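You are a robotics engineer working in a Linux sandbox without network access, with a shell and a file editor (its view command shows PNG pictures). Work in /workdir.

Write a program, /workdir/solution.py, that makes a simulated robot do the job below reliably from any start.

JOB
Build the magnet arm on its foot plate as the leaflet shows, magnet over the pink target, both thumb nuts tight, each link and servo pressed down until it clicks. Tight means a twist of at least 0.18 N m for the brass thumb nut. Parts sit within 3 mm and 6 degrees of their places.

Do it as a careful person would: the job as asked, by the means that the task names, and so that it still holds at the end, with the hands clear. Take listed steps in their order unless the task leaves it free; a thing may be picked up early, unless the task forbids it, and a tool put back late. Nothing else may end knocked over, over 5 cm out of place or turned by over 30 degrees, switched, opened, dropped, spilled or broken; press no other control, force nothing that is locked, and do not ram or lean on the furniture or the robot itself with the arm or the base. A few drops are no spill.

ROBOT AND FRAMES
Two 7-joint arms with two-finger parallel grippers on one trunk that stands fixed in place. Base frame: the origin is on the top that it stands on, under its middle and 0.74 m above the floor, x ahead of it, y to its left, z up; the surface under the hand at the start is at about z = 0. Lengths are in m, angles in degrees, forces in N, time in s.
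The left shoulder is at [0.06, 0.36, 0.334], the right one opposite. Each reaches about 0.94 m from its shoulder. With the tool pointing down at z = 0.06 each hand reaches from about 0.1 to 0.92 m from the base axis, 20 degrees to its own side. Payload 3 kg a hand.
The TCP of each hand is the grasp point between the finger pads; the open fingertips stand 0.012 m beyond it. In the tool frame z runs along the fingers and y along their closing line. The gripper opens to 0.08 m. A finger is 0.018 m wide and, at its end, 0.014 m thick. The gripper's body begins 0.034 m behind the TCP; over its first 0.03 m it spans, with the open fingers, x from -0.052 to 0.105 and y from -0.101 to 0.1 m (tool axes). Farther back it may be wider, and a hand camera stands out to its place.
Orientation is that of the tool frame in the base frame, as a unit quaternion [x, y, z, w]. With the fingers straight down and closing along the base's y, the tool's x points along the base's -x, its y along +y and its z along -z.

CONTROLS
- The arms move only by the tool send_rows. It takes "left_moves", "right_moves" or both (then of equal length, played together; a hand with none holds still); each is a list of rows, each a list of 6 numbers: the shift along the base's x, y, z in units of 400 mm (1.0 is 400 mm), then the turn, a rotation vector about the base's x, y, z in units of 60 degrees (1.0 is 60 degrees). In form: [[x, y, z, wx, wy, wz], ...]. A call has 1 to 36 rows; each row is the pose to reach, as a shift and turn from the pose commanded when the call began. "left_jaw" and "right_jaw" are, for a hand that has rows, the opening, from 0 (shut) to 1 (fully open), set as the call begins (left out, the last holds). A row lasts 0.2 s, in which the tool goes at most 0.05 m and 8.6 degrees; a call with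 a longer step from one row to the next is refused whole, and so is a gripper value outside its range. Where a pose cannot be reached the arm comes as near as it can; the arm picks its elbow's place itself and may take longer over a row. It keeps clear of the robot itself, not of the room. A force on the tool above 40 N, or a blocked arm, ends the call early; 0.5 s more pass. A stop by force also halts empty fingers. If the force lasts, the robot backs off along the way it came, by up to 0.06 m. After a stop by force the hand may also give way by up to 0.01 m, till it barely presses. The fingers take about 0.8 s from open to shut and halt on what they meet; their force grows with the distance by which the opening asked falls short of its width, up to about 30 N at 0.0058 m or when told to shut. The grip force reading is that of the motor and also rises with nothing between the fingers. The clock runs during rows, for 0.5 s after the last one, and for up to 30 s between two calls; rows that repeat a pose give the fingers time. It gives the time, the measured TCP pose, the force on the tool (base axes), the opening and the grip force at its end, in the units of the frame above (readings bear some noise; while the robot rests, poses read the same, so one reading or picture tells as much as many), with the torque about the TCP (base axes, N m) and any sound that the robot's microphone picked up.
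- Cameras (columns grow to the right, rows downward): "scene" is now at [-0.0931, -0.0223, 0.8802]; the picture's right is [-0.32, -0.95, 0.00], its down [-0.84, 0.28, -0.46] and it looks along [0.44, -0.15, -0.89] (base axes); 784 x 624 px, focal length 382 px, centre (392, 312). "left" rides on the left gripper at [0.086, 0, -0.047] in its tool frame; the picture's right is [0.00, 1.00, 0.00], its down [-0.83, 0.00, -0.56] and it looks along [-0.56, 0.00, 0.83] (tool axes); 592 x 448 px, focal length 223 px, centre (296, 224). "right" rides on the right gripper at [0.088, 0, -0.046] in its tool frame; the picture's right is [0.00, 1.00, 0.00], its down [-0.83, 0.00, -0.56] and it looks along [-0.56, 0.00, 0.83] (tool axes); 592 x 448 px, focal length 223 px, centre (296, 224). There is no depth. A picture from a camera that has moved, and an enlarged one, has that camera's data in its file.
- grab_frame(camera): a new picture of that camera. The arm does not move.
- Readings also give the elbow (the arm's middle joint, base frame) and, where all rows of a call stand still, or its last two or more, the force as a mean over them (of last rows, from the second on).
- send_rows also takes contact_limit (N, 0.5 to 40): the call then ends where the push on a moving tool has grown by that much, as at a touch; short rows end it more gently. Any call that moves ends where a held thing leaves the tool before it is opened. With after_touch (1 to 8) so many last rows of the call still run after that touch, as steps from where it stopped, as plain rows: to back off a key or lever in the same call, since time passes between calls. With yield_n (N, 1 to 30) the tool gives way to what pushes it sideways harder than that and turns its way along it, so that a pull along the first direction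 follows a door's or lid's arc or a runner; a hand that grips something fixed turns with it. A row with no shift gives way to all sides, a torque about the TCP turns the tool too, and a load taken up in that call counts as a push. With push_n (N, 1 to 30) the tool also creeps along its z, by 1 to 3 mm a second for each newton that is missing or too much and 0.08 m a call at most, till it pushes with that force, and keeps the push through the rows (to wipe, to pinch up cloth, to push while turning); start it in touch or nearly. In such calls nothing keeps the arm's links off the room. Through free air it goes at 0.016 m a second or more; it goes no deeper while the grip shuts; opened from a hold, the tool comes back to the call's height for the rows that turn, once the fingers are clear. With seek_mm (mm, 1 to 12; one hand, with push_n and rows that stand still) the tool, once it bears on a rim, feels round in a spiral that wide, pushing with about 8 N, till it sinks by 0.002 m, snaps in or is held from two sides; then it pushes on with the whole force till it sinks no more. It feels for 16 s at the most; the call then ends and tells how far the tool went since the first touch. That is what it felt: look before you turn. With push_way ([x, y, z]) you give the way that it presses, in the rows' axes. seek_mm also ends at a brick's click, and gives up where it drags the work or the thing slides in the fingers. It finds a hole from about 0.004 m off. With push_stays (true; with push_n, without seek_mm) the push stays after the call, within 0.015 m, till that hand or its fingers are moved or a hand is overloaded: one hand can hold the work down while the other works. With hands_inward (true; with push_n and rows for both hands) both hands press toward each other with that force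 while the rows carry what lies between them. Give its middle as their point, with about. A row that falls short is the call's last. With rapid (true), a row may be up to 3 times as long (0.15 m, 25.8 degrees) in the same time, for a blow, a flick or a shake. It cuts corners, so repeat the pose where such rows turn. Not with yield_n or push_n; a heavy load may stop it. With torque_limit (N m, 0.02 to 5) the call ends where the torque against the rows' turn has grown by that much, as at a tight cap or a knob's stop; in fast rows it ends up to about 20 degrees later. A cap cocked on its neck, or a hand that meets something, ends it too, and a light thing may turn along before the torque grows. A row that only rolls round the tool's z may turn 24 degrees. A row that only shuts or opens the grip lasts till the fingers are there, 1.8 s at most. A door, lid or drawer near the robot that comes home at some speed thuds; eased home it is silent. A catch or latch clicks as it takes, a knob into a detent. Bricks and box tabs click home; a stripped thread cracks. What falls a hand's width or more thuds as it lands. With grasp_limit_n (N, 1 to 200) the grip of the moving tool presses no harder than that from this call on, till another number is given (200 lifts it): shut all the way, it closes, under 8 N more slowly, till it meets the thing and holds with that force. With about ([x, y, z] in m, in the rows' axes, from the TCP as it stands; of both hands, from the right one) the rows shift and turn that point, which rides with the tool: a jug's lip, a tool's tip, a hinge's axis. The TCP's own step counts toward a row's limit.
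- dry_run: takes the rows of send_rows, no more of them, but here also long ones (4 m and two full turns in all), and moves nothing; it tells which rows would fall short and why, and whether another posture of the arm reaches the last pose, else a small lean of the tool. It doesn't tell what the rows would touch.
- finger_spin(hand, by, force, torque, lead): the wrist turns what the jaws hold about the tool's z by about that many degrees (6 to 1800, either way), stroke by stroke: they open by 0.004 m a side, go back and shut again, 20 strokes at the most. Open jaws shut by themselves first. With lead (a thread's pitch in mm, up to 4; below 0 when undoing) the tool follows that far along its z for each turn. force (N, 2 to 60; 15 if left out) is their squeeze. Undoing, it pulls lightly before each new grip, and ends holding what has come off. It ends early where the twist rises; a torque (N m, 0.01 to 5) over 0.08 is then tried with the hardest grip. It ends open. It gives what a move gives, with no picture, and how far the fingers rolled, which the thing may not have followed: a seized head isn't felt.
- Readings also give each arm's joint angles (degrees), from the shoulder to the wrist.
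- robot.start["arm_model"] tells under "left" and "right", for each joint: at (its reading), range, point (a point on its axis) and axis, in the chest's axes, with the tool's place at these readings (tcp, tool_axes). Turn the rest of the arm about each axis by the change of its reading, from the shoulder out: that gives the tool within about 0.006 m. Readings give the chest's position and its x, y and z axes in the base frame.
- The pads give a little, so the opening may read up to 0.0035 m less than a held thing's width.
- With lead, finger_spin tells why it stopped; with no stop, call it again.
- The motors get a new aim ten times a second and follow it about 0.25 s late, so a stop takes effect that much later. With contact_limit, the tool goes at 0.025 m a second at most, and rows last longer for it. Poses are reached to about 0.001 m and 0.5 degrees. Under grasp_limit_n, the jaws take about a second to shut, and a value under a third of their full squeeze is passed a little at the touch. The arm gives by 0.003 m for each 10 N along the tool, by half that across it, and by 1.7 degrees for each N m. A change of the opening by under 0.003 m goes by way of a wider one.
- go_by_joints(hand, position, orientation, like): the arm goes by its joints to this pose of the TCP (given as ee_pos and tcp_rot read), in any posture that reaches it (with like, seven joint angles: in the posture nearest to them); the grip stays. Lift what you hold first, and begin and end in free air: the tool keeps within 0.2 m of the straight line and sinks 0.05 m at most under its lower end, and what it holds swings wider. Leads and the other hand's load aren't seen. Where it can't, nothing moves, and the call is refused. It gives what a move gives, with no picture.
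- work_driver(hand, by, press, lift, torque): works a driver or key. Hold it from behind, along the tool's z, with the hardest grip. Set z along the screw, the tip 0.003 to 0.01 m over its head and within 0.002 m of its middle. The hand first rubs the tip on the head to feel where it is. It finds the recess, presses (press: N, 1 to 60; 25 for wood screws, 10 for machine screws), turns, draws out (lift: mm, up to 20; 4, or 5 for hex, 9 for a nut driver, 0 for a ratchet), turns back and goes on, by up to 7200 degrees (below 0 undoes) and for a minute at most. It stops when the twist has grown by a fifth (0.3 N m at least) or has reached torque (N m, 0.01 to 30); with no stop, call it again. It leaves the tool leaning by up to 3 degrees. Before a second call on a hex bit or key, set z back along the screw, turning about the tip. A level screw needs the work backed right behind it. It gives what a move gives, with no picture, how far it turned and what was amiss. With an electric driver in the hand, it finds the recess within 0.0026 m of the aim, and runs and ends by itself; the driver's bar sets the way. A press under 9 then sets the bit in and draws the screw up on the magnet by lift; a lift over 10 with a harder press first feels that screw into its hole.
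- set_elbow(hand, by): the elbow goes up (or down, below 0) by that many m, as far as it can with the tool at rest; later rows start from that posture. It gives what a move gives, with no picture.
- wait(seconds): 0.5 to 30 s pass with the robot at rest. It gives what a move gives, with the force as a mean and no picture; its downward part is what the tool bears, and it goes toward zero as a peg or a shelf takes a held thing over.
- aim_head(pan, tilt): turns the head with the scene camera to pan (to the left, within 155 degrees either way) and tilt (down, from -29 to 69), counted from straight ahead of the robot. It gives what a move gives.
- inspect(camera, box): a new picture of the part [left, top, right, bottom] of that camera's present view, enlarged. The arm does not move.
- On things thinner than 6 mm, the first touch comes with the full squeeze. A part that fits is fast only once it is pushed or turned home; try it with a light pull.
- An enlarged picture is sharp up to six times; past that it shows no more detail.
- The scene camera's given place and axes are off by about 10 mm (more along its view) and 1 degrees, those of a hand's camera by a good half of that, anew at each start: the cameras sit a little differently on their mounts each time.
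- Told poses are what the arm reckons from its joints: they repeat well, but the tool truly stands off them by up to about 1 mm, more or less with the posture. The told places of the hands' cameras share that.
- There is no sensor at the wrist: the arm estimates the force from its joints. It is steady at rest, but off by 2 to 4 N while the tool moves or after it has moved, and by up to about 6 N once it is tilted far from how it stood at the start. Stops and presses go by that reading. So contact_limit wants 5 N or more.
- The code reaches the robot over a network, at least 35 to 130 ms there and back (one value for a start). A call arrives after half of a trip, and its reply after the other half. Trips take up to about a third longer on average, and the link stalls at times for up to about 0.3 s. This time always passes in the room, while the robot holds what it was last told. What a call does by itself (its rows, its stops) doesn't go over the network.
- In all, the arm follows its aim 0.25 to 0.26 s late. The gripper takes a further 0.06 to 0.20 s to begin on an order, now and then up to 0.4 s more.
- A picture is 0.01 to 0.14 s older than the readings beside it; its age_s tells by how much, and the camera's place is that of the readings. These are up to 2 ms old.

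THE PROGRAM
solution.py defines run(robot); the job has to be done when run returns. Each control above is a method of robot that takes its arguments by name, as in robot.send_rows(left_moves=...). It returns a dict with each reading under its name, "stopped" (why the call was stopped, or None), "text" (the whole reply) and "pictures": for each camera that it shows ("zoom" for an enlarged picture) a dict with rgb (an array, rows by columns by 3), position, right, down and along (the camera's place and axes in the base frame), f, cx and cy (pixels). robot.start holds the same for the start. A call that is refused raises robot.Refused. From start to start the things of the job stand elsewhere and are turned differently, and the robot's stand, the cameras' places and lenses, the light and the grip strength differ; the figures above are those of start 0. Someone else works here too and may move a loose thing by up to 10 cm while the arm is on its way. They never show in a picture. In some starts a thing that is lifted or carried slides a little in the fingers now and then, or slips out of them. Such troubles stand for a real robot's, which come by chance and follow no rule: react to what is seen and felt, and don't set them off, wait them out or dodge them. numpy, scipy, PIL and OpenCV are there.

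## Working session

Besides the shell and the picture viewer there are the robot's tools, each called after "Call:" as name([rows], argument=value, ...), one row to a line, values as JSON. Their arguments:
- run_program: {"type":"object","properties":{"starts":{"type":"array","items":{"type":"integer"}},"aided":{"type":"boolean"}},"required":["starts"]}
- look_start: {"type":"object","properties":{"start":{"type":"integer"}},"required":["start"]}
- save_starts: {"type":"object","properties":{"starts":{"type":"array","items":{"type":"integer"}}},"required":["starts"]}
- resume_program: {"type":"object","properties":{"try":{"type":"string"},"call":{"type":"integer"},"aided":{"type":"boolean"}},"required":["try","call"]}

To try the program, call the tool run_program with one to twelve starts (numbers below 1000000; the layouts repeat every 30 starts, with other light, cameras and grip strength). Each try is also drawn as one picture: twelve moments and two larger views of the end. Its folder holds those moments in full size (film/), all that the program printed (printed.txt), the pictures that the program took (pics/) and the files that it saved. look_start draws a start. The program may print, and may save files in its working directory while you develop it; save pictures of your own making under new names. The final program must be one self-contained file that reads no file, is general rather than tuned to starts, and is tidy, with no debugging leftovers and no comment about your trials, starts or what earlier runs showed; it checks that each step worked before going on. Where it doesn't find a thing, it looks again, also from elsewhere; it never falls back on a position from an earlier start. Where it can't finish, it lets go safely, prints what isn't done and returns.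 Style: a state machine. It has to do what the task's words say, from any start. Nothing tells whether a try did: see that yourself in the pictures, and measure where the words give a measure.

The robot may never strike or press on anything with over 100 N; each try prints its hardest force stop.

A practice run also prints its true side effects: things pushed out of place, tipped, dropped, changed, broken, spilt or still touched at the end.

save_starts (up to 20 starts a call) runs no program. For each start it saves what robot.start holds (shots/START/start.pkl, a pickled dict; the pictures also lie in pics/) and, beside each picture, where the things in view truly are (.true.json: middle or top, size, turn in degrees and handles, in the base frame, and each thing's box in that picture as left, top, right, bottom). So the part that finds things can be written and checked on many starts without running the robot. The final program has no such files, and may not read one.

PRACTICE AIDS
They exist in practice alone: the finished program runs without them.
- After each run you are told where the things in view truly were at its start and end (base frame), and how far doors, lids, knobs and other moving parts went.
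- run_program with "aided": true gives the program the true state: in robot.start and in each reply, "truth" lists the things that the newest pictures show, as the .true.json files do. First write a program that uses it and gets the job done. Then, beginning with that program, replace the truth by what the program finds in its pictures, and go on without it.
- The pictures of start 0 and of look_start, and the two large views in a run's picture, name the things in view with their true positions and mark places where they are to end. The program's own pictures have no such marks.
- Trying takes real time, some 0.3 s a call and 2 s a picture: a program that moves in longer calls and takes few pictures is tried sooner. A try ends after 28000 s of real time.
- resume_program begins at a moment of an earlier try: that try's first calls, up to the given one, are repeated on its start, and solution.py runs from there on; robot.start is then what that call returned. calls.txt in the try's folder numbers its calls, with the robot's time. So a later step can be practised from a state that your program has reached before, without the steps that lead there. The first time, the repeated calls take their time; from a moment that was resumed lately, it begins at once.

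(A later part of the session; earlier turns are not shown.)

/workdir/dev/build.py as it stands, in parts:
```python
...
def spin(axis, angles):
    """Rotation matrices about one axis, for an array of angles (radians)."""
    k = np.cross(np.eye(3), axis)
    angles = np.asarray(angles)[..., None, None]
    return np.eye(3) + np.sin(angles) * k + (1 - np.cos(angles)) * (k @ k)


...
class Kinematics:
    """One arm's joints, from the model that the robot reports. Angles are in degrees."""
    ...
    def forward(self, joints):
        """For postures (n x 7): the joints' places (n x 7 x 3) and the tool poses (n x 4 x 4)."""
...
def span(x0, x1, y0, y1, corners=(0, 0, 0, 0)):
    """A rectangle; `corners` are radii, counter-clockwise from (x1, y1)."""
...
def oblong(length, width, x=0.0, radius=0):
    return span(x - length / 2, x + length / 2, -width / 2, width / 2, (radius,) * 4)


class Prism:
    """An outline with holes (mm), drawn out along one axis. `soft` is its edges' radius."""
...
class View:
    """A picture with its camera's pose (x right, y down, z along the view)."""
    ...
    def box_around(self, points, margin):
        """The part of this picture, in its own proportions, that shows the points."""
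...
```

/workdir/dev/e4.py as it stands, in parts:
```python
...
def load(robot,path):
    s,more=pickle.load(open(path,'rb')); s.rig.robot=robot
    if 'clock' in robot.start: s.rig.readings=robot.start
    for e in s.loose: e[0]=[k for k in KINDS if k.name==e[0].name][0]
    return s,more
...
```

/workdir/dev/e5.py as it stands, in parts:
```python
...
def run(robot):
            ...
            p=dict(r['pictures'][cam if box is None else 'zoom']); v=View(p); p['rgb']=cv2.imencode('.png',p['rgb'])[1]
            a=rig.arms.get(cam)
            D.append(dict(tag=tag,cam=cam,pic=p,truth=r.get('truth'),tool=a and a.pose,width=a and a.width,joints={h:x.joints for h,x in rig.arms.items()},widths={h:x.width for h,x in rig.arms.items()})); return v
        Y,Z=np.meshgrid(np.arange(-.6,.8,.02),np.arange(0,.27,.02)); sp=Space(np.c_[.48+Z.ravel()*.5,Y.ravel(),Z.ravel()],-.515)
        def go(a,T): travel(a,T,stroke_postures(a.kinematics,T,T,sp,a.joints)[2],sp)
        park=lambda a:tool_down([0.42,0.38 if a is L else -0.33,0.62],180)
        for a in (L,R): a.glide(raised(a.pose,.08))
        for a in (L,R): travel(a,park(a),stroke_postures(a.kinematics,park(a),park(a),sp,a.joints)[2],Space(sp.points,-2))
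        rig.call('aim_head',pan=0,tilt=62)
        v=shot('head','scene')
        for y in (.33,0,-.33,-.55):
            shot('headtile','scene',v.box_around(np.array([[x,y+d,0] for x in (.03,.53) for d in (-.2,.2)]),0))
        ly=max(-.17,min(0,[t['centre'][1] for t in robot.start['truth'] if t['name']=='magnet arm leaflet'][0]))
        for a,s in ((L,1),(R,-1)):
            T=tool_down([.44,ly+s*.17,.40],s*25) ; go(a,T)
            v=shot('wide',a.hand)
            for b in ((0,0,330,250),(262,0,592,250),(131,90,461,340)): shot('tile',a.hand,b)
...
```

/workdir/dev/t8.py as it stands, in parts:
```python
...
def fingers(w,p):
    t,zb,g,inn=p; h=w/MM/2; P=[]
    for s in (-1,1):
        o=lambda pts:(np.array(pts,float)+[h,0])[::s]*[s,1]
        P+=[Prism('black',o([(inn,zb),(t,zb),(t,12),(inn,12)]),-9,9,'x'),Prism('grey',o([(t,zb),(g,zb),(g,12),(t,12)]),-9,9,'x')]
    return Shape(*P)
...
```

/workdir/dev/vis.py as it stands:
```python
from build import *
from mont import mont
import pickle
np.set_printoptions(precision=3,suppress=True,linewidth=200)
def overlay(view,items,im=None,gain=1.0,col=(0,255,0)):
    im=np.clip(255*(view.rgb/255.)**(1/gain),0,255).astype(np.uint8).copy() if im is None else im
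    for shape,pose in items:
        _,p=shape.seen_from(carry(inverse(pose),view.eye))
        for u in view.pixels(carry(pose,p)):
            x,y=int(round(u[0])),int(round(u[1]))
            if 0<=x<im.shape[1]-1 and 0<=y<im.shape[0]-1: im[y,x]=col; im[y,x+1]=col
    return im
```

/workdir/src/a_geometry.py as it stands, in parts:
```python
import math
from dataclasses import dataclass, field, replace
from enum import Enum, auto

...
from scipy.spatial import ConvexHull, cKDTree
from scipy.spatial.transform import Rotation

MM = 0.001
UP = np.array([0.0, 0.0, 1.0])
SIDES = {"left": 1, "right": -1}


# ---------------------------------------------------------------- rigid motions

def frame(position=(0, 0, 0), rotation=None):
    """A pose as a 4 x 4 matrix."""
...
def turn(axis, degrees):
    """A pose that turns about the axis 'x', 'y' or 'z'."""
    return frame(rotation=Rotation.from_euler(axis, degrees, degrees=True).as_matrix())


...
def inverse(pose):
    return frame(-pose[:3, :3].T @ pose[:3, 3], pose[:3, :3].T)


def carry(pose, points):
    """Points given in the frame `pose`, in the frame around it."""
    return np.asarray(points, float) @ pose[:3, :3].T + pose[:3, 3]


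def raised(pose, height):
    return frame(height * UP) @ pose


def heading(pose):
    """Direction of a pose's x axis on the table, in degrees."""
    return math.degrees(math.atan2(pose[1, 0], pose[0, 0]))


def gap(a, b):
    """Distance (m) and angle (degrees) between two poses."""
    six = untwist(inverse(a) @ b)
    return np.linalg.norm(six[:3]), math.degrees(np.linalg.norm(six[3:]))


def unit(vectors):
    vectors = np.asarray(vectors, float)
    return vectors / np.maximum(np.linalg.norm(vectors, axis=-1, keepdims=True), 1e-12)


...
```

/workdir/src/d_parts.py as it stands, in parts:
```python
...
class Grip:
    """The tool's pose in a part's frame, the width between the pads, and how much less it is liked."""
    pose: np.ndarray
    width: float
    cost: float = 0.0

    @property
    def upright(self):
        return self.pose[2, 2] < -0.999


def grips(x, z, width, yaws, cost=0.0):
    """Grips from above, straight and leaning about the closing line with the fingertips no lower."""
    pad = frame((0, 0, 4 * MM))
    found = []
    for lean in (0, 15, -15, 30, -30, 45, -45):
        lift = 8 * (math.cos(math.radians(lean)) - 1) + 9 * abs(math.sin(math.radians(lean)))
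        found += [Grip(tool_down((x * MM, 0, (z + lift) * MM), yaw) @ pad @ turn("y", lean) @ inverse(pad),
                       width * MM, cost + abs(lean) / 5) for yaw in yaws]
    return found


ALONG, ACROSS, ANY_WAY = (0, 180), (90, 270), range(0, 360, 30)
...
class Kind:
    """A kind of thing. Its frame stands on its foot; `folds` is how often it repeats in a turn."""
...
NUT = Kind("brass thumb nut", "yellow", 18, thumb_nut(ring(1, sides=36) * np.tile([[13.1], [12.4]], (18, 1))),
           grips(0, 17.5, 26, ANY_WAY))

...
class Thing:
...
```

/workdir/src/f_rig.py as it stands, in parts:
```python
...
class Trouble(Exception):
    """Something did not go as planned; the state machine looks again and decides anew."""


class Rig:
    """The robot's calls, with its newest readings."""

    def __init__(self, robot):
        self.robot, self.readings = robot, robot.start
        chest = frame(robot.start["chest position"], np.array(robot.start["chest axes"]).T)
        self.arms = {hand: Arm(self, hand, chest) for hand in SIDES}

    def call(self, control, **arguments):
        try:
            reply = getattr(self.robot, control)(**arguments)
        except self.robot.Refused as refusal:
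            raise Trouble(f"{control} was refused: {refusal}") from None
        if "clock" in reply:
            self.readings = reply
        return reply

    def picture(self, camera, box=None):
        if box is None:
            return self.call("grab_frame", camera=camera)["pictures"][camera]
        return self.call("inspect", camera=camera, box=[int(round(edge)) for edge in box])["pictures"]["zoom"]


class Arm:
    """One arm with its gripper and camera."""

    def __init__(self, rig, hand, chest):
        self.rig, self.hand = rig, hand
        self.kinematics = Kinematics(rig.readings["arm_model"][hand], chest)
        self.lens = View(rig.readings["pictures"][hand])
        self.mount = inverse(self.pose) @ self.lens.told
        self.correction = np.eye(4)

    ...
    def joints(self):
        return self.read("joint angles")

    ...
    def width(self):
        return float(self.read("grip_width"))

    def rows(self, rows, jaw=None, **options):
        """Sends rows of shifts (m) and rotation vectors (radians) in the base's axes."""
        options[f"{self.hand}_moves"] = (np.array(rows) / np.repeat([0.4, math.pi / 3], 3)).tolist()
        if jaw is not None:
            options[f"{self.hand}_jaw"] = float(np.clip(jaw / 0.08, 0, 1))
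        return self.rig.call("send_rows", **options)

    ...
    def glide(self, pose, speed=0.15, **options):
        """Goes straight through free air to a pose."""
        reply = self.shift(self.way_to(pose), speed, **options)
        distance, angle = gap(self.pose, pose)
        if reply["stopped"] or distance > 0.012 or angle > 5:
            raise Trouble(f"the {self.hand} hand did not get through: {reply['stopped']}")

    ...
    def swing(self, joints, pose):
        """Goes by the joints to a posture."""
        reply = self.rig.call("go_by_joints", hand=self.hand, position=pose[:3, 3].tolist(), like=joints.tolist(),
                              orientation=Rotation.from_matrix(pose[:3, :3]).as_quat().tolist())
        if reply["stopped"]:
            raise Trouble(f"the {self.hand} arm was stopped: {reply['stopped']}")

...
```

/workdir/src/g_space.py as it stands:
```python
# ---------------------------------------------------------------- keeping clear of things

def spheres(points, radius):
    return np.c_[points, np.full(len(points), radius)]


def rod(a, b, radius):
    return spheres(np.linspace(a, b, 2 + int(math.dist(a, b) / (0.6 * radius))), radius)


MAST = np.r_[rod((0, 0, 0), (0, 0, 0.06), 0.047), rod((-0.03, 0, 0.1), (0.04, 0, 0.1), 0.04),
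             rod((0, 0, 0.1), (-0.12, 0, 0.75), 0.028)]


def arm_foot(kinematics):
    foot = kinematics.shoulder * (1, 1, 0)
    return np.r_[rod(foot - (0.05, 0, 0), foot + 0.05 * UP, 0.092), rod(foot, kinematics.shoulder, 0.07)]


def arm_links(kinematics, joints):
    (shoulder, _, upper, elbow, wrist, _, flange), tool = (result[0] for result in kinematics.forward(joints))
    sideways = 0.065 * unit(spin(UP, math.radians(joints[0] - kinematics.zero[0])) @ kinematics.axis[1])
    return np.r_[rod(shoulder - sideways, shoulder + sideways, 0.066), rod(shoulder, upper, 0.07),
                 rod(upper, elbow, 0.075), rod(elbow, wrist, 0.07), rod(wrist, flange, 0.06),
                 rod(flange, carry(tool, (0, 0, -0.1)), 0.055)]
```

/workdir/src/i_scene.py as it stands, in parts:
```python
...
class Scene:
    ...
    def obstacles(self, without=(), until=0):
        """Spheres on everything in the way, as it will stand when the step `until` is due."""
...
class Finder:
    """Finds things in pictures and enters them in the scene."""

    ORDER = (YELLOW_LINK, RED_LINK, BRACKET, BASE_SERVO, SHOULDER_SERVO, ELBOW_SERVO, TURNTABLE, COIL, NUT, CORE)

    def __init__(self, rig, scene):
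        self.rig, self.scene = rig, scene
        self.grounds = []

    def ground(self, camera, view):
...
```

```bash
cd /workdir; cat dev/ba.py; cut -c1-330 runs/012_start3/printed.txt | head -40; sed -n 1,60p runs/012_start3/solution.py
```

```text
import sys; sys.path.insert(0,'dev')
from vis import *
import models
def tableof(f,d):
    P=[]
    class Fake:
        def __init__(s,*p): P.extend(p)
    old=models.Shape; models.Shape=Fake
    try: f(d)
    finally: models.Shape=old
    return np.concatenate([p.edges() for p in P])
def run(R,T,B,widths,fixed={},lens=False,mount=None):
    # R: recs with tag, cam, pic, [key]; T: key -> pose guess, prior
    S={n:f(d) for n,(f,d) in B.items() if any(r['tag']==n for r in R)}
    idx={};x0=[];sg=[]
    def add(k,v,s): idx[k]=np.arange(len(x0),len(x0)+len(v)); x0.extend(v); sg.extend(s)
    for r in R:
        r.setdefault('key',r['tag']); r.setdefault('mk',r['cam'])
        if ('m',r['mk']) not in idx: add(('m',r['mk']),[0]*10,[.01]*3+[.015]*3+([.02,.05,.01,.01] if lens else [1e-7]*4))
    for i,r in enumerate(R): add(('v',i),[0]*6,r.get('noise',[.0004]*3+[.001]*3))
    for k in {r['key'] for r in R}: add(('p',k),[0]*6,T[k][1])
    for n in S: add(('d',n),list(B[n][1].values()),[1e-4 if k in fixed.get(n,()) else .3 if k in('soft','ks') else 2 for k in B[n][1]])
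    x0=np.array(x0,float);x=x0.copy();sg=np.array(sg)
    if mount:
        for k,m in mount.items(): x[idx['m',k]][:len(m)]; x[idx['m',k][:len(m)]]=m
    def view(i,x):
        m=x[idx['m',R[i]['mk']]]; v=V[i]; v.pose=v.told@twist(x[idx['v',i]])@twist(m[:6]); v.f=R[i]['pic']['f']*(1+m[6]); v.centre=np.array([R[i]['pic']['cx'],R[i]['pic']['cy']])-.5+v.f*m[8:10]; v.k=m[7]; return v
    class V2(View):
        k=0
        def pixels(s,points):
            l=(np.asarray(points)-s.eye)@s.pose[:3,:3]; u=l[...,:2]/l[...,2:]
            return s.centre+s.f*u*(1+s.k*(u**2).sum(-1,keepdims=True))
    V=[V2(r['pic']) for r in R]
    pose=lambda i,x: T[R[i]['key']][0]@twist(x[idx['p',R[i]['key']]])
    for w in widths:
        D={n:dict(zip(B[n][1],x[idx['d',n]])) for n in S}
        S={n:B[n][0](D[n]) for n in S}
        tabs={n:[tableof(B[n][0],D[n])]+[tableof(B[n][0],dict(D[n],**{k:D[n][k]+.01})) for k in D[n]] for n in S}
        Ms=[]
        for i,r in enumerate(R):
            n=r['tag'];v=view(i,x);P=pose(i,x);M=EdgeMatch(v,S[n],P,3*w,[(S[n2],pose(j,x)) for j,n2 in r.get('block',[])],most=1500); s=S[n]
            cols=np.r_[idx['m',r['mk']],idx['v',i],idx['p',r['key']]]; J=[]
            for c in cols:
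                y=x.copy();y[c]+=1e-6; view(i,y); J.append(M.shifts(pose(i,y))/1e-6)
            view(i,x); e=s.edge[M.chosen];sh=s.share[M.chosen,None]; off=(M.points-s.points[M.chosen])/np.maximum(s.soft[M.chosen,None],1e-9)
            pt=lambda t:t[e,:3]+sh*(t[e,3:6]-t[e,:3])+off*t[e,12:13]
            for t in tabs[n][1:]: J.append(dot(v.pixels(carry(P,M.points+pt(t)-pt(tabs[n][0])))-M.origin,M.across)/.01)
            Ms.append((M,np.r_[cols,idx['d',n]],np.array(J).T))
        xs=x.copy()
        for it in range(8):
            s2=sg.copy()
            if w>4:
                for n in S: s2[idx['d',n]]=1e-4
            H=np.diag(s2**-2.);g=-(x-x0)/s2**2
            for M,c,J in Ms:
                ap=M.offsets-(J@(x-xs)[c])[:,None]; vo=M.strength*np.exp(-.5*(ap/w)**2); t=vo.sum(1); er=(vo*ap).sum(1)/(t+1e-9); tr=t/(t+.35)*.25/(.5*w)**2
                H[np.ix_(c,c)]+=J.T@(tr[:,None]*J); g[c]+=J.T@(tr*er)
            x=x+np.linalg.solve(H,g)
    sd=np.sqrt(np.diag(np.linalg.inv(H))); D={n:dict(zip(B[n][1],x[idx['d',n]])) for n in S}; S={n:B[n][0](D[n]) for n in S}
    for k in idx:
        if k[0]=='m': print(k,(x[idx[k]][:3]*1000).round(2),np.degrees(x[idx[k]][3:6]).round(2),x[idx[k]][6:].round(4),'sd',(sd[idx[k]]*1000).round(2))
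        if k[0]=='p': print(k,(x[idx[k]][:3]*1000).round(2),np.degrees(x[idx[k]][3:6]).round(2))
        if k[0]=='d': print(k[1],', '.join(f"{a}={b:.2f}"+('?' if s>.3 else '') for a,b,s in zip(D[k[1]],x[idx[k]],sd[idx[k]])))
    vv=np.array([x[idx['v',i]] for i in range(len(R))]); print('view noise mm/deg',(vv.std(0)[:3]*1000).round(2),np.degrees(vv.std(0)[3:]).round(3))
    print('scores',[round(EdgeMatch(view(i,x),S[r['tag']],pose(i,x),4).score(pose(i,x),1.2),2) for i,r in enumerate(R)])
    return D,S,[view(i,x) for i in range(len(R))],[pose(i,x) for i in range(len(R))],{k[1]:x[idx[k]] for k in idx if k[0]=='m'}
if __name__=='__main__':
    R,T=pickle.load(open('dev/meas.pkl','rb'))
    T['plate']=([0.354,0.080],-90)
    T={n:(frame(p+[0])@turn('z',y),[.0004,.0004,.0001,1e-4,1e-4,.006] if n!='plate' else [.01,.01,.0001,1e-4,1e-4,.03]) for n,(p,y) in T.items()}
    D,S,V,P,m=run(R,T,models.B,[20,12,8,5,4,3,3,2,2,1.5,1.5,1.5],lens=len(sys.argv)>1,mount={'right':[-.0065,0,-.015],'left':[0,.003,.003]})
    pickle.dump(D,open('dev/dims.pkl','wb'))
    mont([overlay(V[i],[(S[R[i]['tag']],P[i])],gain=1.3) for i in (0,4,6,13,16,20,26,28,35,33,40,41)],4,scale=.8)
   open 322.8 off [-0.7  -0.76 -0.18] [   0.96    0.91 -106.72] F [-0.3 -0.6 -1.4] w 0.0388 []
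 check 0.79 (array([-0.32, -0.27,  0.46]), array([ 0.11, -0.29, -0.66])) in plate (array([-43.32,  -0.27,  49.16]), array([ 0.11, -0.29, -0.66]))
plan brass thumb nut right 3.8 -30 2 0.0155 0.0038 roll 0
 seen 0.77 (array([-0.37, -0.48,  0.59]), array([-0.05,  0.03, -0.13]))
 down None (array([-0.15, -0.05,  0.29]), array([-0.18,  0.02, -0.24]))
 width 0.0252 31.9 0.026000000000000002 [-0.6 -1.3 -1.9] []
 held 0.72 (array([-0.46, -0.1 ,  0.28]), array([-0.22, -0.52,  0.16])) base 0.64 880 (array([0.72, 0.42, 0.87]), array([-0.03, -0.17,  0.08]))
   pre 344.4 off [-0.28  0.29 11.58] [ 0.1  -0.21  0.24] F [ 0.4 -1.  -2.4] w 0.0252 []
   mouth 346.2 off [-0.58 -0.51  5.38] [ 0.01 -0.15  0.24] F [-1.1 -1.  -1.8] w 0.0252 ["stopped in row 6 (right hand): the force on the tool changed by as much as was asked; the commanded pose now lies on the row's line, as far along as t"]
   seek 351.8 off [-0.48 -0.51  4.98] [ 0.25  0.5  -0.68] F [-0.7  0.   1. ] w 0.0252 ['the right tool went since the first touch: [-0.0001, -0.0001, -0.0004]', 'stopped in row 2 (right hand): it sank and bears again, or is held from two sides; the commanded pose is now the measured one']
[ 51.4  19.8   1.7 138.3   0.1  21.5 -66.3]
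   push 352.8 off [-0.48 -0.51  4.98] [ 0.25  0.5  -0.68] F [-0.9 -1.2  3.1] w 0.0252 []
   first 355.2 off [-1.08 -0.51  4.48] [  1.56   1.06 152.9 ] F [-0.8  2.1  2.4] w 0.0252 []
[ 95.5  26.1 -37.6 136.2  37.9  26.9 113.5] [([0.354, 0.123, 0.057], -30.0), ([0.354, 0.037, 0.061], 123.0)]
   pull 356.6 off [-1.08 -0.51  4.48] [  1.56   1.06 152.9 ] F [ 0.3  4.5 -3.5] w 0.0252 []
   back 361.4 off [-0.48 -0.51  3.78] [ 1.11  1.14 73.65] F [-0.2 -0.4 -1. ] w 0.036 []
[  37.4   20.7   14.1  138.2  -11.6   21.4 -132.4]
   fwd 366.3 off [-0.98 -0.61  2.68] [  1.83   0.9  152.5 ] F [-1.9  3.  -1.4] w 0.0248 []
[ 96.5  26.8 -38.4 136.1  39.8  26.8 112.4] [ 0.19 -0.41  0.  ] [([0.354, 0.123, 0.057], -30.0), ([0.354, 0.037, 0.061], -161.0)]
   back 370.5 off [-0.68 -0.71  3.18] [ 1.44  1.23 73.53] F [ 0.1 -1.1 -0.4] w 0.0357 []
[  37.7   20.7   13.8  138.4  -11.7   20.8 -131.9]
   fwd 375.4 off [-0.28 -0.61  1.88] [  1.67   0.63 152.58] F [-1.   0.3 -0.6] w 0.0248 []
[ 97.   27.1 -38.8 136.1  40.   26.9 112.2] [ 0.21  0.04 -0.01] [([0.354, 0.123, 0.057], -30.0), ([0.354, 0.037, 0.06], -74.0)]
   back 379.3 off [ 0.12 -0.61  2.58] [ 1.64  0.83 73.31] F [-0.8 -0.7 -0.3] w 0.0357 []
[  38.9   20.6   12.6  138.6  -11.7   20.4 -131.7]
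   fwd 384.1 off [-1.08 -0.81  1.58] [  1.79   0.2  152.9 ] F [-1.1  0.2 -0.8] w 0.0252 []
[ 97.6  27.4 -39.1 136.1  40.3  26.6 112. ] [ 0.08 -0.12  0.16] [([0.354, 0.123, 0.057], -30.0), ([0.354, 0.037, 0.059], 7.0)]
   back 387.9 off [-0.78 -0.81  1.98] [ 1.95  0.37 73.42] F [ 0.5 -2.  -0.9] w 0.036 []
[  37.9   20.8   13.5  138.5  -14.1   20.4 -129.7]
   fwd 392.6 off [-1.18 -0.71  0.68] [  1.48  -0.35 152.58] F [-1.3 -0.8 -1. ] w 0.0248 []
[ 98.2  27.8 -39.6 136.1  40.4  26.4 112.4] [ 0.26 -0.12 -0.1 ] [([0.354, 0.123, 0.057], -30.0), ([0.354, 0.037, 0.059], 85.0)]
   back 396.3 off [-1.08 -0.61  1.08] [ 1.75 -0.22 73.43] F [ 0.5 -0.9 -2. ] w 0.036 []
[  40.    20.9   11.7  138.3  -13.6   20.7 -129.8]
   fwd 401.0 off [-1.08 -0.81 -0.12] [  1.22   0.16 152.99] F [-0.1 -1.  -1.3] w 0.0245 []
[ 98.7  28.2 -40.1 135.7  41.   27.3 111.5] [ 0.35 -0.12  0.02] [([0.354, 0.123, 0.057], -30.0), ([0.354, 0.037, 0.058], 168.0)]
   back 404.8 off [-0.58 -0.91  0.98] [ 0.98 -0.07 73.54] F [-1.1 -1.1 -1.5] w 0.0357 []
[  41.9   20.8   10.1  138.1  -10.8   21.3 -132.1]
   fwd 409.4 off [-1.08 -0.71 -0.52] [  0.6    0.34 152.74] F [-1.8 -0.5 -2. ] w 0.0252 []
[ 99.1  28.6 -40.6 135.5  41.2  27.9 111.7] [ 0.22 -0.23  0.15] [([0.354, 0.123, 0.057], -30.0), ([0.354, 0.037, 0.058], -111.0)]
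   back 413.4 off [-0.78 -0.81 -0.22] [ 0.98 -0.07 73.66] F [-0.5 -0.7 -2. ] w 0.036 []
import sys; sys.dont_write_bytecode=True; sys.path.insert(0,'/workdir/dev')
from build import *
import traceback
def roll(a,deg,jaw,wait,**o):
    n=math.ceil(abs(deg)/23.5); z=a.pose[:3,2]
    return a.rows([np.zeros(6)]*wait+[np.r_[0,0,0,z*math.radians(deg)*(k+1)/n] for k in range(n)],jaw=jaw,**o)
def fetch(j,i,**kw):
    k=LEAFLET[i].kind
    for n in range(3):
        try:
            a,H,jj,g=j.pick(i,**kw); U,H=j.align(i,a,H,jj); return a,g,U
        except Trouble as e:
            print('TROUBLE',j.rig.readings['clock'],e,extra(j.rig.readings))
            for a in j.rig.arms.values():
                if a.pose[2,3]<.5: a.glide(raised(a.pose,.05)); j.park(a)
            t=[t for t in j.rig.call('grab_frame',camera='scene')['truth'] if t['name']==k.name and t['centre'][2]<.056][0]; print(t)
            if t['tilt']>5: return None,None,None
            j.loose=[e for e in j.loose if e[0] is not k]+[[k,frame(t['centre'][:2]+[t['foot_top_z'][0]])@turn('z',t['yaw'])]]
def run(robot):
    try:
        j,(hand,U,g)=load(robot,'/workdir/runs/009_start3/ck_i1.pkl'); CALLS[0]=81; a=j.rig.arms[hand]
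        def nut():
            r=j.rig.call('grab_frame',camera=a.hand); return [(t['centre'],t['yaw']) for t in r['truth'] if 'brass' in t['name'] and t['centre'][2]>.03]
        j.release(1,a,g,U)
        a,g,U=fetch(j,2,hands=['right'])
        if a:
          j.insert(2,a,U); print(a.joints)
          r=a.rows([np.zeros(6)]*2,push_n=4); j.say('push',a,r,U)
          r=roll(a,min(280,140-a.joints[6]),None,0); j.say('first',a,r,U); print(a.joints,nut())
          r=a.shift([0,0,.002],hold=2); j.say('pull',a,r,U); a.shift([0,0,-.002])
          for n in range(7):
            r=roll(a,-280,.036,2); j.say('back',a,r,U); print(a.joints); a.shift([0,0,-.0006])
            r=roll(a,280,0,3); j.say('fwd',a,r,U); print(a.joints,a.read('wrist_torque'),nut())
          r=roll(a,-140,.036,2)
          for n in range(2):
            r=j.rig.call('finger_spin',hand=a.hand,by=720,force=15,torque=.22,lead=.8); j.say('spin',a,r,U); print(a.joints,nut())
            if r['stopped']: break
          j.release(2,a,g,U)
        else: j.built.append(j.seat(2))
        j.save('s2')
        for i in range(3,11):
            a,g,U=fetch(j,i); j.save(f'a{i}',a.hand,U,g); j.insert(i,a,U); j.press(a,U,(8,14,20,26) if LEAFLET[i].finish=='click' else (6,)); j.release(i,a,g,U); j.save(f's{i}')
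    except Exception: traceback.print_exc()
    finally: pickle.dump(REC,open('rec.pkl','wb'))
```

```bash
cd /workdir; grep -h -i -A1 "spin" runs/01[0-2]_start3/printed.txt | cut -c1-420 | awk '!s[$0]++' | head -24; sed -n 1,30p runs/013_start3/solution.py | cut -c1-260
```

```text
   spin0.3 355.1 off [-0.3  -0.56 -0.68] [  -0.79    1.12 -167.14] F [-1.5 -1.5 -0.7] w 0.0388 ['fingers rolled: 90.0', 'strokes: 2']
[([0.354, 0.123, 0.057], -35.0)]
   spin0.4 363.4 off [-0.    0.14 -0.58] [  1.2    0.35 102.76] F [-0.3  1.  -0.9] w 0.0388 ['fingers rolled: 90.0', 'strokes: 2']
   spin0.6 383.6 off [-1.5  -0.06  0.82] [ 0.93  0.47 72.06] F [-0.8 -0.6 -0.9] w 0.0592 ['fingers rolled: 90.0', 'strokes: 2']
   spin1.0 406.6 off [-0.6  -0.66  0.92] [  0.64  -0.07 101.88] F [-0.5 -0.1 -1.6] w 0.0388 ['fingers rolled: 90.0', 'strokes: 2']
--
   spin 480.8 off [-0.78 -0.91 -0.32] [  1.14  -0.07 -66.52] F [-2.  -0.7 -0.4] w 0.0403 ['fingers rolled: 720.0', 'strokes: 7']
[ 43.6  20.9   8.6 138.  -10.3  21.3   7.8] [([0.354, 0.123, 0.057], -30.0), ([0.354, 0.037, 0.057], -55.0)]
   spin 543.1 off [-0.28 -0.41  0.28] [  1.2    0.04 -66.63] F [-1.1 -1.5 -1.9] w 0.0392 ['fingers rolled: 720.0', 'strokes: 7']
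[ 54.9  20.5  -1.4 138.3  -0.8  20.7   1. ] [([0.354, 0.123, 0.057], -30.0), ([0.354, 0.037, 0.057], -57.0)]
import sys; sys.dont_write_bytecode=True; sys.path.insert(0,'/workdir/dev')
from build import *
import traceback
def roll(a,deg,jaw,wait,**o):
    n=math.ceil(abs(deg)/23.5); z=a.pose[:3,2]
    return a.rows([np.zeros(6)]*wait+[np.r_[0,0,0,z*math.radians(deg)*(k+1)/n] for k in range(n)],jaw=jaw,**o)
def fetch(j,i,**kw):
    k=LEAFLET[i].kind
    for n in range(3):
        try:
            a,H,jj,g=j.pick(i,**kw); U,H=j.align(i,a,H,jj); return a,g,U
        except Trouble as e:
            print('TROUBLE',j.rig.readings['clock'],e,extra(j.rig.readings))
            for a in j.rig.arms.values():
                if a.pose[2,3]<.5: a.glide(raised(a.pose,.05)); j.park(a)
            t=[t for t in j.rig.call('grab_frame',camera='scene')['truth'] if t['name']==k.name and t['centre'][2]<.056][0]; print(t)
            if t['tilt']>5: return None,None,None
            j.loose=[e for e in j.loose if e[0] is not k]+[[k,frame(t['centre'][:2]+[t['foot_top_z'][0]])@turn('z',t['yaw'])]]
def run(robot):
    try:
        j,_=load(robot,'/workdir/runs/012_start3/ck_s2.pkl'); CALLS[0]=143; a=j.rig.arms['right']
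        def nut():
            r=j.rig.call('grab_frame',camera=a.hand); return [(t['centre'],t['yaw']) for t in r['truth'] if 'brass' in t['name'] and t['centre'][2]>.03]
        def slow(deg,n,**o):
            h=heading(a.pose); r=a.rows([np.r_[0,0,0,0,0,-math.radians(deg)*(k+1)/n] for k in range(n)],**o)
            print('turn',deg,o,round((h-heading(a.pose)+180)%360-180,1),a.read('wrist_torque'),a.width,extra(r),nut())
        for t in (.05,.1,.15): slow(30,10,torque_limit=t); a.shift([0,0,0,0,0,.5])
        a.glide(frame([.354,.037,.0665],a.pose[:3,:3]),.05); a.settle(frame([.354,.037,.0665],a.pose[:3,:3]))
        for t in (.15,.2,.25,.3,.4,.5,.7):
            a.jaws(0); slow(30,10,torque_limit=t); a.jaws(.036); a.shift([0,0,0,0,0,.3])
```

```bash
cd /workdir; python - <<'E'
p='src/a_geometry.py'; s=open(p).read()
s=s.replace("import math\n","import math\nfrom collections import Counter\n")
s=s.replace('''def heading(pose):''','''def backed(pose, distance):
    """A tool pose drawn back along its fingers."""
    return pose @ frame(-distance * UP)


def heading(pose):''')
s=s.replace('''SIDES = {"left": 1, "right": -1}
''','''SIDES = {"left": 1, "right": -1}
class Debug:  #D
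    def __getattr__(self, name): return lambda *a, **k: None  #D
DEV = [Debug()]  #D
''')
open(p,'w').write(s)
p='src/d_parts.py'; s=open(p).read()
s=s.replace('''    @property
    def upright(self):
        return self.pose[2, 2] < -0.999


def grips(x, z, width, yaws, cost=0.0):''','''    @property
    def opening(self):
        return self.width + 14 * MM


def grips(x, z, width, yaws, cost=0.0, leans=(0, 15, -15, 30, -30, 45, -45)):''')
s=s.replace("    for lean in (0, 15, -15, 30, -30, 45, -45):","    for lean in leans:")
s=s.replace("grips(0, 17.5, 26, ANY_WAY))","grips(0, 17.5, 26, ANY_WAY, leans=[0]))")
s=s.replace('''    @property
    def round(self):
        return self.folds >= 12
''','''    def alike(self, pose):
        """Poses in which the thing looks and fits the same."""
        count = min(self.folds, 12)
        return [pose @ turn("z", 360 * k / count) for k in range(count)]
''')
open(p,'w').write(s)
E
cat > src/f_body.py <<'E'
# ---------------------------------------------------------------- the robot's body

def spheres(points, radius):
    return np.c_[points, np.full(len(points), radius)]


def rod(a, b, radius):
    return spheres(np.linspace(a, b, 2 + int(math.dist(a, b) / (0.6 * radius))), radius)


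MAST = np.r_[rod((0, 0, 0), (0, 0, 0.06), 0.047), rod((-0.03, 0, 0.1), (0.04, 0, 0.1), 0.04),
             rod((0, 0, 0.1), (-0.12, 0, 0.75), 0.028)]
PARKED = np.array([0.0, -28.5, 0.0, 104.0, 0.0, 104.5, 0.0])


def arm_foot(kinematics):
    foot = kinematics.shoulder * (1, 1, 0)
    return np.r_[rod(foot - (0.05, 0, 0), foot + 0.05 * UP, 0.092), rod(foot, kinematics.shoulder, 0.07)]


def arm_links(kinematics, joints, opening=0.08):
    """Spheres on an arm, from its shoulder to its fingertips."""
    (shoulder, _, upper, elbow, wrist, _, flange), tool = (result[0] for result in kinematics.forward(joints))
    sideways = 0.065 * unit(spin(UP, math.radians(joints[0] - kinematics.zero[0])) @ kinematics.axis[1])
    hand = [((0, -0.07, -0.07), (0, 0.07, -0.07), 0.045), ((0.06, 0, -0.07), (0.08, 0, -0.07), 0.035)]
    hand += [((0, side * (opening / 2 + 0.008), 0.003), (0, side * (opening / 2 + 0.018), -0.034), 0.017)
             for side in (-1, 1)]
    return np.concatenate([rod(shoulder - sideways, shoulder + sideways, 0.066), rod(shoulder, upper, 0.07),
                           rod(upper, elbow, 0.075), rod(elbow, wrist, 0.07), rod(wrist, flange, 0.06),
                           rod(flange, carry(tool, (0, 0, -0.1)), 0.055)]
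                          + [rod(*carry(tool, ends), radius) for *ends, radius in hand])


def gripper_boxes(opening):
    """Corners of boxes around the gripper's half on the +y side: fingertip, finger (two), body, camera, wrist."""
    half = opening / MM / 2
    return MM * np.array([((-9, half, -4), (9, half + 16, 12)), ((-11, half, -13), (11, half + 23, -4)),
                          ((-13, half, -34), (13, half + 31, -13)), ((-36, -1, -110), (36, 101, -34)),
                          ((-53, -1, -110), (106, 28, -34)), ((-55, -1, -300), (55, 55, -110))])


class Fingers(Shape):
    """The fingers, somewhat enlarged. They only hide things, so they need no edge points."""

    def __init__(self, opening):
        half = opening / MM / 2 - 1
        self.prisms = [Prism("black", span(-wide, wide, *sorted((side * half, side * (half + thick)))), low, high)
                       for side in (-1, 1) for wide, thick, low, high in ((11, 18, -10, 14), (13, 32, -34, -6))]
        self.prisms.append(Prism("white", oblong(68, 204), -100, -33))


E
git mv 2>/dev/null; rm src/f_rig.py; cat > src/g_rig.py <<'E'
# ---------------------------------------------------------------- the robot's controls

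class Trouble(Exception):
    """Something did not go as planned; the state machine looks again and decides anew."""


class Rig:
    """The robot's calls, with its newest readings."""

    def __init__(self, robot):
        self.robot, self.readings, self.clicks = robot, robot.start, 0
        chest = frame(robot.start["chest position"], np.array(robot.start["chest axes"]).T)
        self.arms = [Arm(self, hand, chest) for hand in SIDES]
        self.head = Head(self, "scene")
        self.feet = np.concatenate([MAST] + [arm_foot(arm.kinematics) for arm in self.arms])

    def call(self, control, **arguments):
        try:
            reply = getattr(self.robot, control)(**arguments)
        except self.robot.Refused as refusal:
            DEV[0].call(control, arguments, None)  #D
            raise Trouble(f"{control} was refused: {refusal}") from None
        DEV[0].call(control, arguments, reply)  #D
        if "clock" in reply:
            self.readings = reply
        self.clicks += any(line.startswith("heard") and ("snap" in line or "click" in line)
                           for line in reply["text"].splitlines())
        return reply

    def body(self):
        return np.concatenate([self.feet] + [arm_links(arm.kinematics, arm.joints, arm.width) for arm in self.arms])

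    def other(self, arm):
        return next(other for other in self.arms if other is not arm)


class Camera:
    """A camera, with the correction that its told pose needs."""

    def __init__(self, rig, name):
        self.rig, self.name, self.correction = rig, name, np.eye(4)
        self.lens = View(rig.readings["pictures"][name])

    def told(self):
        return self.lens.told

    def blinkers(self):
        """What rides along with the camera and hides things from it."""
        return []

    def look(self, points=None, margin=0.0):
        """A new picture, enlarged on some points if given."""
        if points is None:
            return View(self.rig.call("grab_frame", camera=self.name)["pictures"][self.name], self.correction)
        self.lens.pose = self.told() @ self.correction
        box = [int(round(edge)) for edge in self.lens.box_around(points, margin)]
        return View(self.rig.call("inspect", camera=self.name, box=box)["pictures"]["zoom"], self.correction)


class Head(Camera):
    def aim(self, pan, tilt):
        self.rig.call("aim_head", pan=pan, tilt=tilt)
        self.lens = self.look()


@dataclass
class Load:
    """What a hand holds: its kind, its pose in the tool frame and its width between the pads."""
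    kind: Kind
    pose: np.ndarray
    width: float


class Arm(Camera):
    """One arm with its gripper and camera."""

    def __init__(self, rig, hand, chest):
        super().__init__(rig, hand)
        self.kinematics = Kinematics(rig.readings["arm_model"][hand], chest)
        self.mount = inverse(self.pose) @ self.lens.told
        self.load = None

    def read(self, name):
        return np.array(self.rig.readings[f"{self.name}_{name}"])

    @property
    def pose(self):
        return frame(self.read("ee_pos"), Rotation.from_quat(self.read("tcp_rot")).as_matrix())

    @property
    def joints(self):
        return self.read("joint angles")

    @property
    def width(self):
        return float(self.read("grip_width"))

    @property
    def parked(self):
        return np.abs(self.joints - PARKED).max() < 12

    @property
    def held(self):
        return Thing(self.load.kind, self.pose @ self.load.pose)

    def told(self):
        return self.pose @ self.mount

    def blinkers(self, pose=None):
        return [Thing(Kind("fingers", "black", 2, Fingers(self.width)), self.pose if pose is None else pose)]

    def move(self, control, **arguments):
        """Runs a control that moves the arm, and tells why it was stopped, if it was."""
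        stopped = self.rig.call(control, **arguments)["stopped"] or ""
        if self.load and ("left the tool" in stopped or self.width < self.load.width - 4 * MM):
            kind, self.load = self.load.kind, None
            raise Trouble(f"the {kind.name} slipped out of the {self.name} hand")
        return stopped

    def rows(self, rows, jaw=None, **options):
        """Sends rows of shifts (m) and rotation vectors (radians) in the base's axes."""
        options[f"{self.name}_moves"] = (np.array(rows) / np.repeat([0.4, math.pi / 3], 3)).tolist()
        if jaw is not None:
            options[f"{self.name}_jaw"] = float(np.clip(jaw / 0.08, 0, 1))
        return self.move("send_rows", **options)

    def stay(self, count, **options):
        return self.rows(np.zeros((count, 6)), **options)

    def jaws(self, width):
        self.stay(1, jaw=width)

    def way_to(self, pose):
        here = self.pose
        return np.r_[pose[:3, 3] - here[:3, 3], Rotation.from_matrix(pose[:3, :3] @ here[:3, :3].T).as_rotvec()]

    def shift(self, way, speed=0.15, **options):
        """Goes straight by a shift and turn."""
        way = np.r_[way, 0, 0, 0][:6]
        count = max(1, math.ceil(np.linalg.norm(way[:3]) / (0.2 * speed)), math.ceil(np.linalg.norm(way[3:]) / 0.14))
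        pieces = math.ceil(count / 36)
        shares = np.linspace(0, 1 / pieces, math.ceil(count / pieces) + 1)[1:]
        for _ in range(pieces):
            stopped = self.rows(shares[:, None] * way, **options)
            if stopped:
                break
        return stopped

    def glide(self, pose, speed=0.15):
        """Goes straight through free air to a pose."""
        stopped = self.shift(self.way_to(pose), speed)
        distance, angle = gap(self.pose, pose)
        if stopped or distance > 0.012 or angle > 5:
            raise Trouble(f"the {self.name} hand did not get through: {stopped}")

    def trim(self, pose, point=(0, 0, 0)):
        """Nudges the tool until a point that rides with it stands over its place at `pose`."""
        for _ in range(4):
            off = carry(pose, point) - carry(self.pose, point)
            if np.linalg.norm(off[:2]) < 0.25 * MM:
                break
            self.shift(0.6 * off * (1, 1, 0))

    def swing(self, joints, pose):
        """Goes by the joints to a posture."""
        stopped = self.move("go_by_joints", hand=self.name, position=pose[:3, 3].tolist(), like=joints.tolist(),
                            orientation=Rotation.from_matrix(pose[:3, :3]).as_quat().tolist())
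        if stopped:
            raise Trouble(f"the {self.name} arm was stopped: {stopped}")


E
rm src/g_space.py; mv src/h_finding.py src/i_finding.py; mv src/i_scene.py src/j_scene.py; cat > src/h_space.py <<'E'
# ---------------------------------------------------------------- keeping clear of things

def box_room(points, radii, boxes):
    """The least distance between some spheres and some boxes, below zero where they overlap."""
    beyond = np.maximum(boxes[:, :1] - points, points - boxes[:, 1:])
    distance = np.linalg.norm(np.maximum(beyond, 0), axis=2) + np.minimum(beyond.max(2), 0)
    return (distance - radii).min(initial=0.1)


def table_room(pose, opening):
    """How well the gripper clears the table. Its fingertips may come nearer than the rest of it."""
    boxes = gripper_boxes(opening) * [[[1, 0, 1], [1, 1, 1]]]
    boxes[:, 0, 1] = -boxes[:, 1, 1]
    lowest = pose[2, 3] + (boxes * pose[2, :3]).min(1).sum(1)
    return min(4 * lowest[0] - 2 * MM, lowest[1:].min() - MM)


@dataclass
class Access:
    """How an arm reaches both ends of a straight stroke: how awkward that is, and its posture at the far end."""
    cost: float
    joints: np.ndarray


class Space:
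    """Spheres on everything that one arm has to keep clear of while the other is parked, and the side wall."""

    def __init__(self, arm, obstacles, wall):
        self.arm, self.kinematics, self.wall, self.known = arm, arm.kinematics, wall, {}
        self.robot = np.r_[arm.rig.feet, arm_links(arm.rig.other(arm).kinematics, PARKED)]
        self.spheres = np.r_[obstacles, self.robot]
        self.tree = cKDTree(obstacles[obstacles[:, 2] > 0.02, :3])

    def hand_room(self, pose, opening, load=None):
        """How far the gripper and its load stay from the things, the table and the wall."""
        middle = carry(pose, (0, 0, -0.09))
        near = self.spheres[np.linalg.norm(self.spheres[:, :3] - middle, axis=1) - self.spheres[:, 3] < 0.24]
        local = carry(inverse(pose), near[:, :3])
        local[:, 1] = np.abs(local[:, 1])
        close = (np.abs(local) - near[:, 3:] < (0.13, 0.125, 0.32)).all(1) & (local[:, 2] - near[:, 3] < 0.035)
        body = carry(pose, [(x, y, z) for x in (-0.05, 0.07) for y in (-0.1, 0.1) for z in (-0.11, 0)])
        room = min(box_room(local[close], near[close, 3], gripper_boxes(opening)),
                   table_room(pose, opening), body[:, 1].min() - self.wall - 0.02)
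        if load:
            shape, place = load.kind.shape, pose @ load.pose
            room = min(room, carry(place, shape.corners)[:, 2].min(),
                       box_room(carry(inverse(place), near[:, :3]), near[:, 3], np.array([[shape.low, shape.high]])))
        return room

    def arm_room(self, places, poses):
        """For many postures: how far the arm from elbow to wrist stays from the things, the table and the wall."""
        upper, elbow, wrist, flange = (places[:, k] for k in (2, 3, 4, 6))
        sideways = 0.07 * unit(np.cross(poses[:, :3, 2], flange - wrist))
        points = np.stack([upper, flange, wrist - sideways, wrist + sideways]
                          + [elbow + share * (wrist - elbow) for share in np.linspace(0, 1, 7)], 1)
        radii = np.r_[0.08, 0.06, 0.06, 0.06, 0.1, np.full(6, 0.075)]
        things = self.tree.query(points, distance_upper_bound=0.15)[0] - 0.008
        robot = (cdist(points.reshape(-1, 3), self.robot[:, :3]) - self.robot[:, 3]).min(1).reshape(things.shape)
        room = np.minimum(np.minimum(things, robot), np.minimum(points[..., 2], points[..., 1] - self.wall - 0.01))
        return (room - radii).min(1)

    def postures(self, pose, like=None):
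        """Postures that reach a pose with room to spare, and how awkward each is."""
        kinematics = self.kinematics
        joints = kinematics.postures(pose)
        margin = np.minimum(joints - kinematics.low, kinematics.high - joints)
        cost = (np.maximum(0, 12 - margin) ** 2).sum(1) / 12 + np.maximum(0, 50 - joints[:, 3]) / 2
        cost += np.abs(joints[:, [0, 2, 4]]) @ (0.01, 0.03, 0.04)
        if like is not None:
            cost += 0.15 * np.abs(joints - like).max(1)
        wanted = [k for k in np.argsort(cost)[:80] if margin[k].min() > 2]
        joints, cost = joints[wanted], cost[wanted]
        if not len(joints):
            return joints, cost
        places, poses = kinematics.forward(joints)
        room = self.arm_room(places, poses)
        cost += 30 * np.maximum(0, 0.45 - places[:, 3, 2]) + 200 * np.maximum(0, 0.02 - room)
        return joints[room > 0], cost[room > 0]

    def nearest_posture(self, pose, like):
        joints, cost = self.postures(pose, like)
        return joints[cost.argmin()] if len(joints) else None

    def access(self, near, far, opening):
        """The best way to make the straight stroke between two tool poses, or None."""
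        key = np.round(np.r_[near, far] * 2000).astype(int).tobytes(), opening
        if key not in self.known:
            self.known[key] = self.work_out_access(near, far, opening)
        return self.known[key]

    def work_out_access(self, near, far, opening):
        room = 1.0
        for share in (0, 0.25, 0.6, 1):
            room = min(room, self.hand_room(near + share * (far - near), opening))
            if room < 0.5 * MM:
                return None
        (at_near, near_cost), (at_far, far_cost) = self.postures(near), self.postures(far)
        apart = np.abs(at_near[:, None] - at_far).max(2, initial=0)
        cost = near_cost[:, None] + 0.5 * far_cost + 0.02 * apart
        cost = np.where(apart < 15 + 250 * gap(near, far)[0], cost, np.inf)
        if not np.isfinite(cost).any():
            return None
        return Access(cost.min() + max(0, 8 - room / MM) ** 2 / 8, at_far[cost.min(0).argmin()])

    def way_is_clear(self, first, last):
        """Whether the joint-wise straight way between two postures has room."""
        count = 4 + int(np.abs(last - first).max() / 6)
        places, poses = self.kinematics.forward(np.linspace(first, last, count)[1:-1])
        return (self.arm_room(places, poses).min() > -0.005
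                and all(self.hand_room(pose, self.arm.width, self.arm.load) > 0.012 for pose in poses))

    def ways(self, goal, joints):
        """Ways to a pose and posture, the lowest first: the poses and postures between which the arm swings."""
        arm, start = self.arm, self.arm.pose
        for height in min(start[2, 3], goal[2, 3]) + np.array([0, 0.04, 0.08, 0.12, 0.17, 0.22, 0.28, 0.35, 0.45]):
            ends = [raised(pose, max(0, height - pose[2, 3])) for pose in (start, goal)]
            first = arm.joints if height <= start[2, 3] else self.nearest_posture(ends[0], arm.joints)
            last = joints if height <= goal[2, 3] else self.nearest_posture(ends[1], joints)
            if first is None or last is None or np.abs(last - joints).max() > 70:
                continue
            shafts = [raised(pose, rise) for pose, end in zip((start, goal), ends)
                      for rise in np.arange(0.03, end[2, 3] - pose[2, 3], 0.03)]
            if self.way_is_clear(first, last) and all(self.hand_room(pose, arm.width, arm.load) > 0 for pose in shafts):
                yield ends, last

    def travel(self, goal, joints=None):
        """Takes the hand to a pose and posture: up, across by the joints, and down, all clear of the things."""
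        arm = self.arm
        if joints is None:
            joints = self.nearest_posture(goal, arm.joints)
        if joints is None:
            raise Trouble(f"the {arm.name} hand cannot reach its goal")
        if gap(arm.pose, goal)[0] < 0.02 and np.abs(arm.joints - joints).max() < 15:
            return arm.glide(goal, 0.1)
        ends, last = next(self.ways(goal, joints), (None, None))
        if ends is None:
            raise Trouble(f"there is no clear way for the {arm.name} arm")
        if ends[0][2, 3] > arm.pose[2, 3]:
            arm.glide(ends[0])
        hops = np.linspace(arm.joints, last, 1 + math.ceil(max(np.abs(last - arm.joints)[:6].max(), 1) / 45))[1:]
        for hop, pose in zip(hops[:-1], self.kinematics.forward(hops)[1]):
            arm.swing(hop, pose)
        arm.swing(last, ends[1])
        if ends[1][2, 3] > goal[2, 3]:
            arm.glide(goal)

    def park(self):
        if not self.arm.parked:
            self.travel(self.kinematics.forward(PARKED)[1][0], PARKED)


E
sed -i 's/^from scipy.spatial.transform import Rotation/from scipy.spatial.distance import cdist\nfrom scipy.spatial.transform import Rotation/' src/a_geometry.py; ls src
```

```text
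a_geometry.py
b_kinematics.py
c_shapes.py
d_parts.py
e_fitting.py
f_body.py
g_rig.py
h_space.py
i_finding.py
j_scene.py
```

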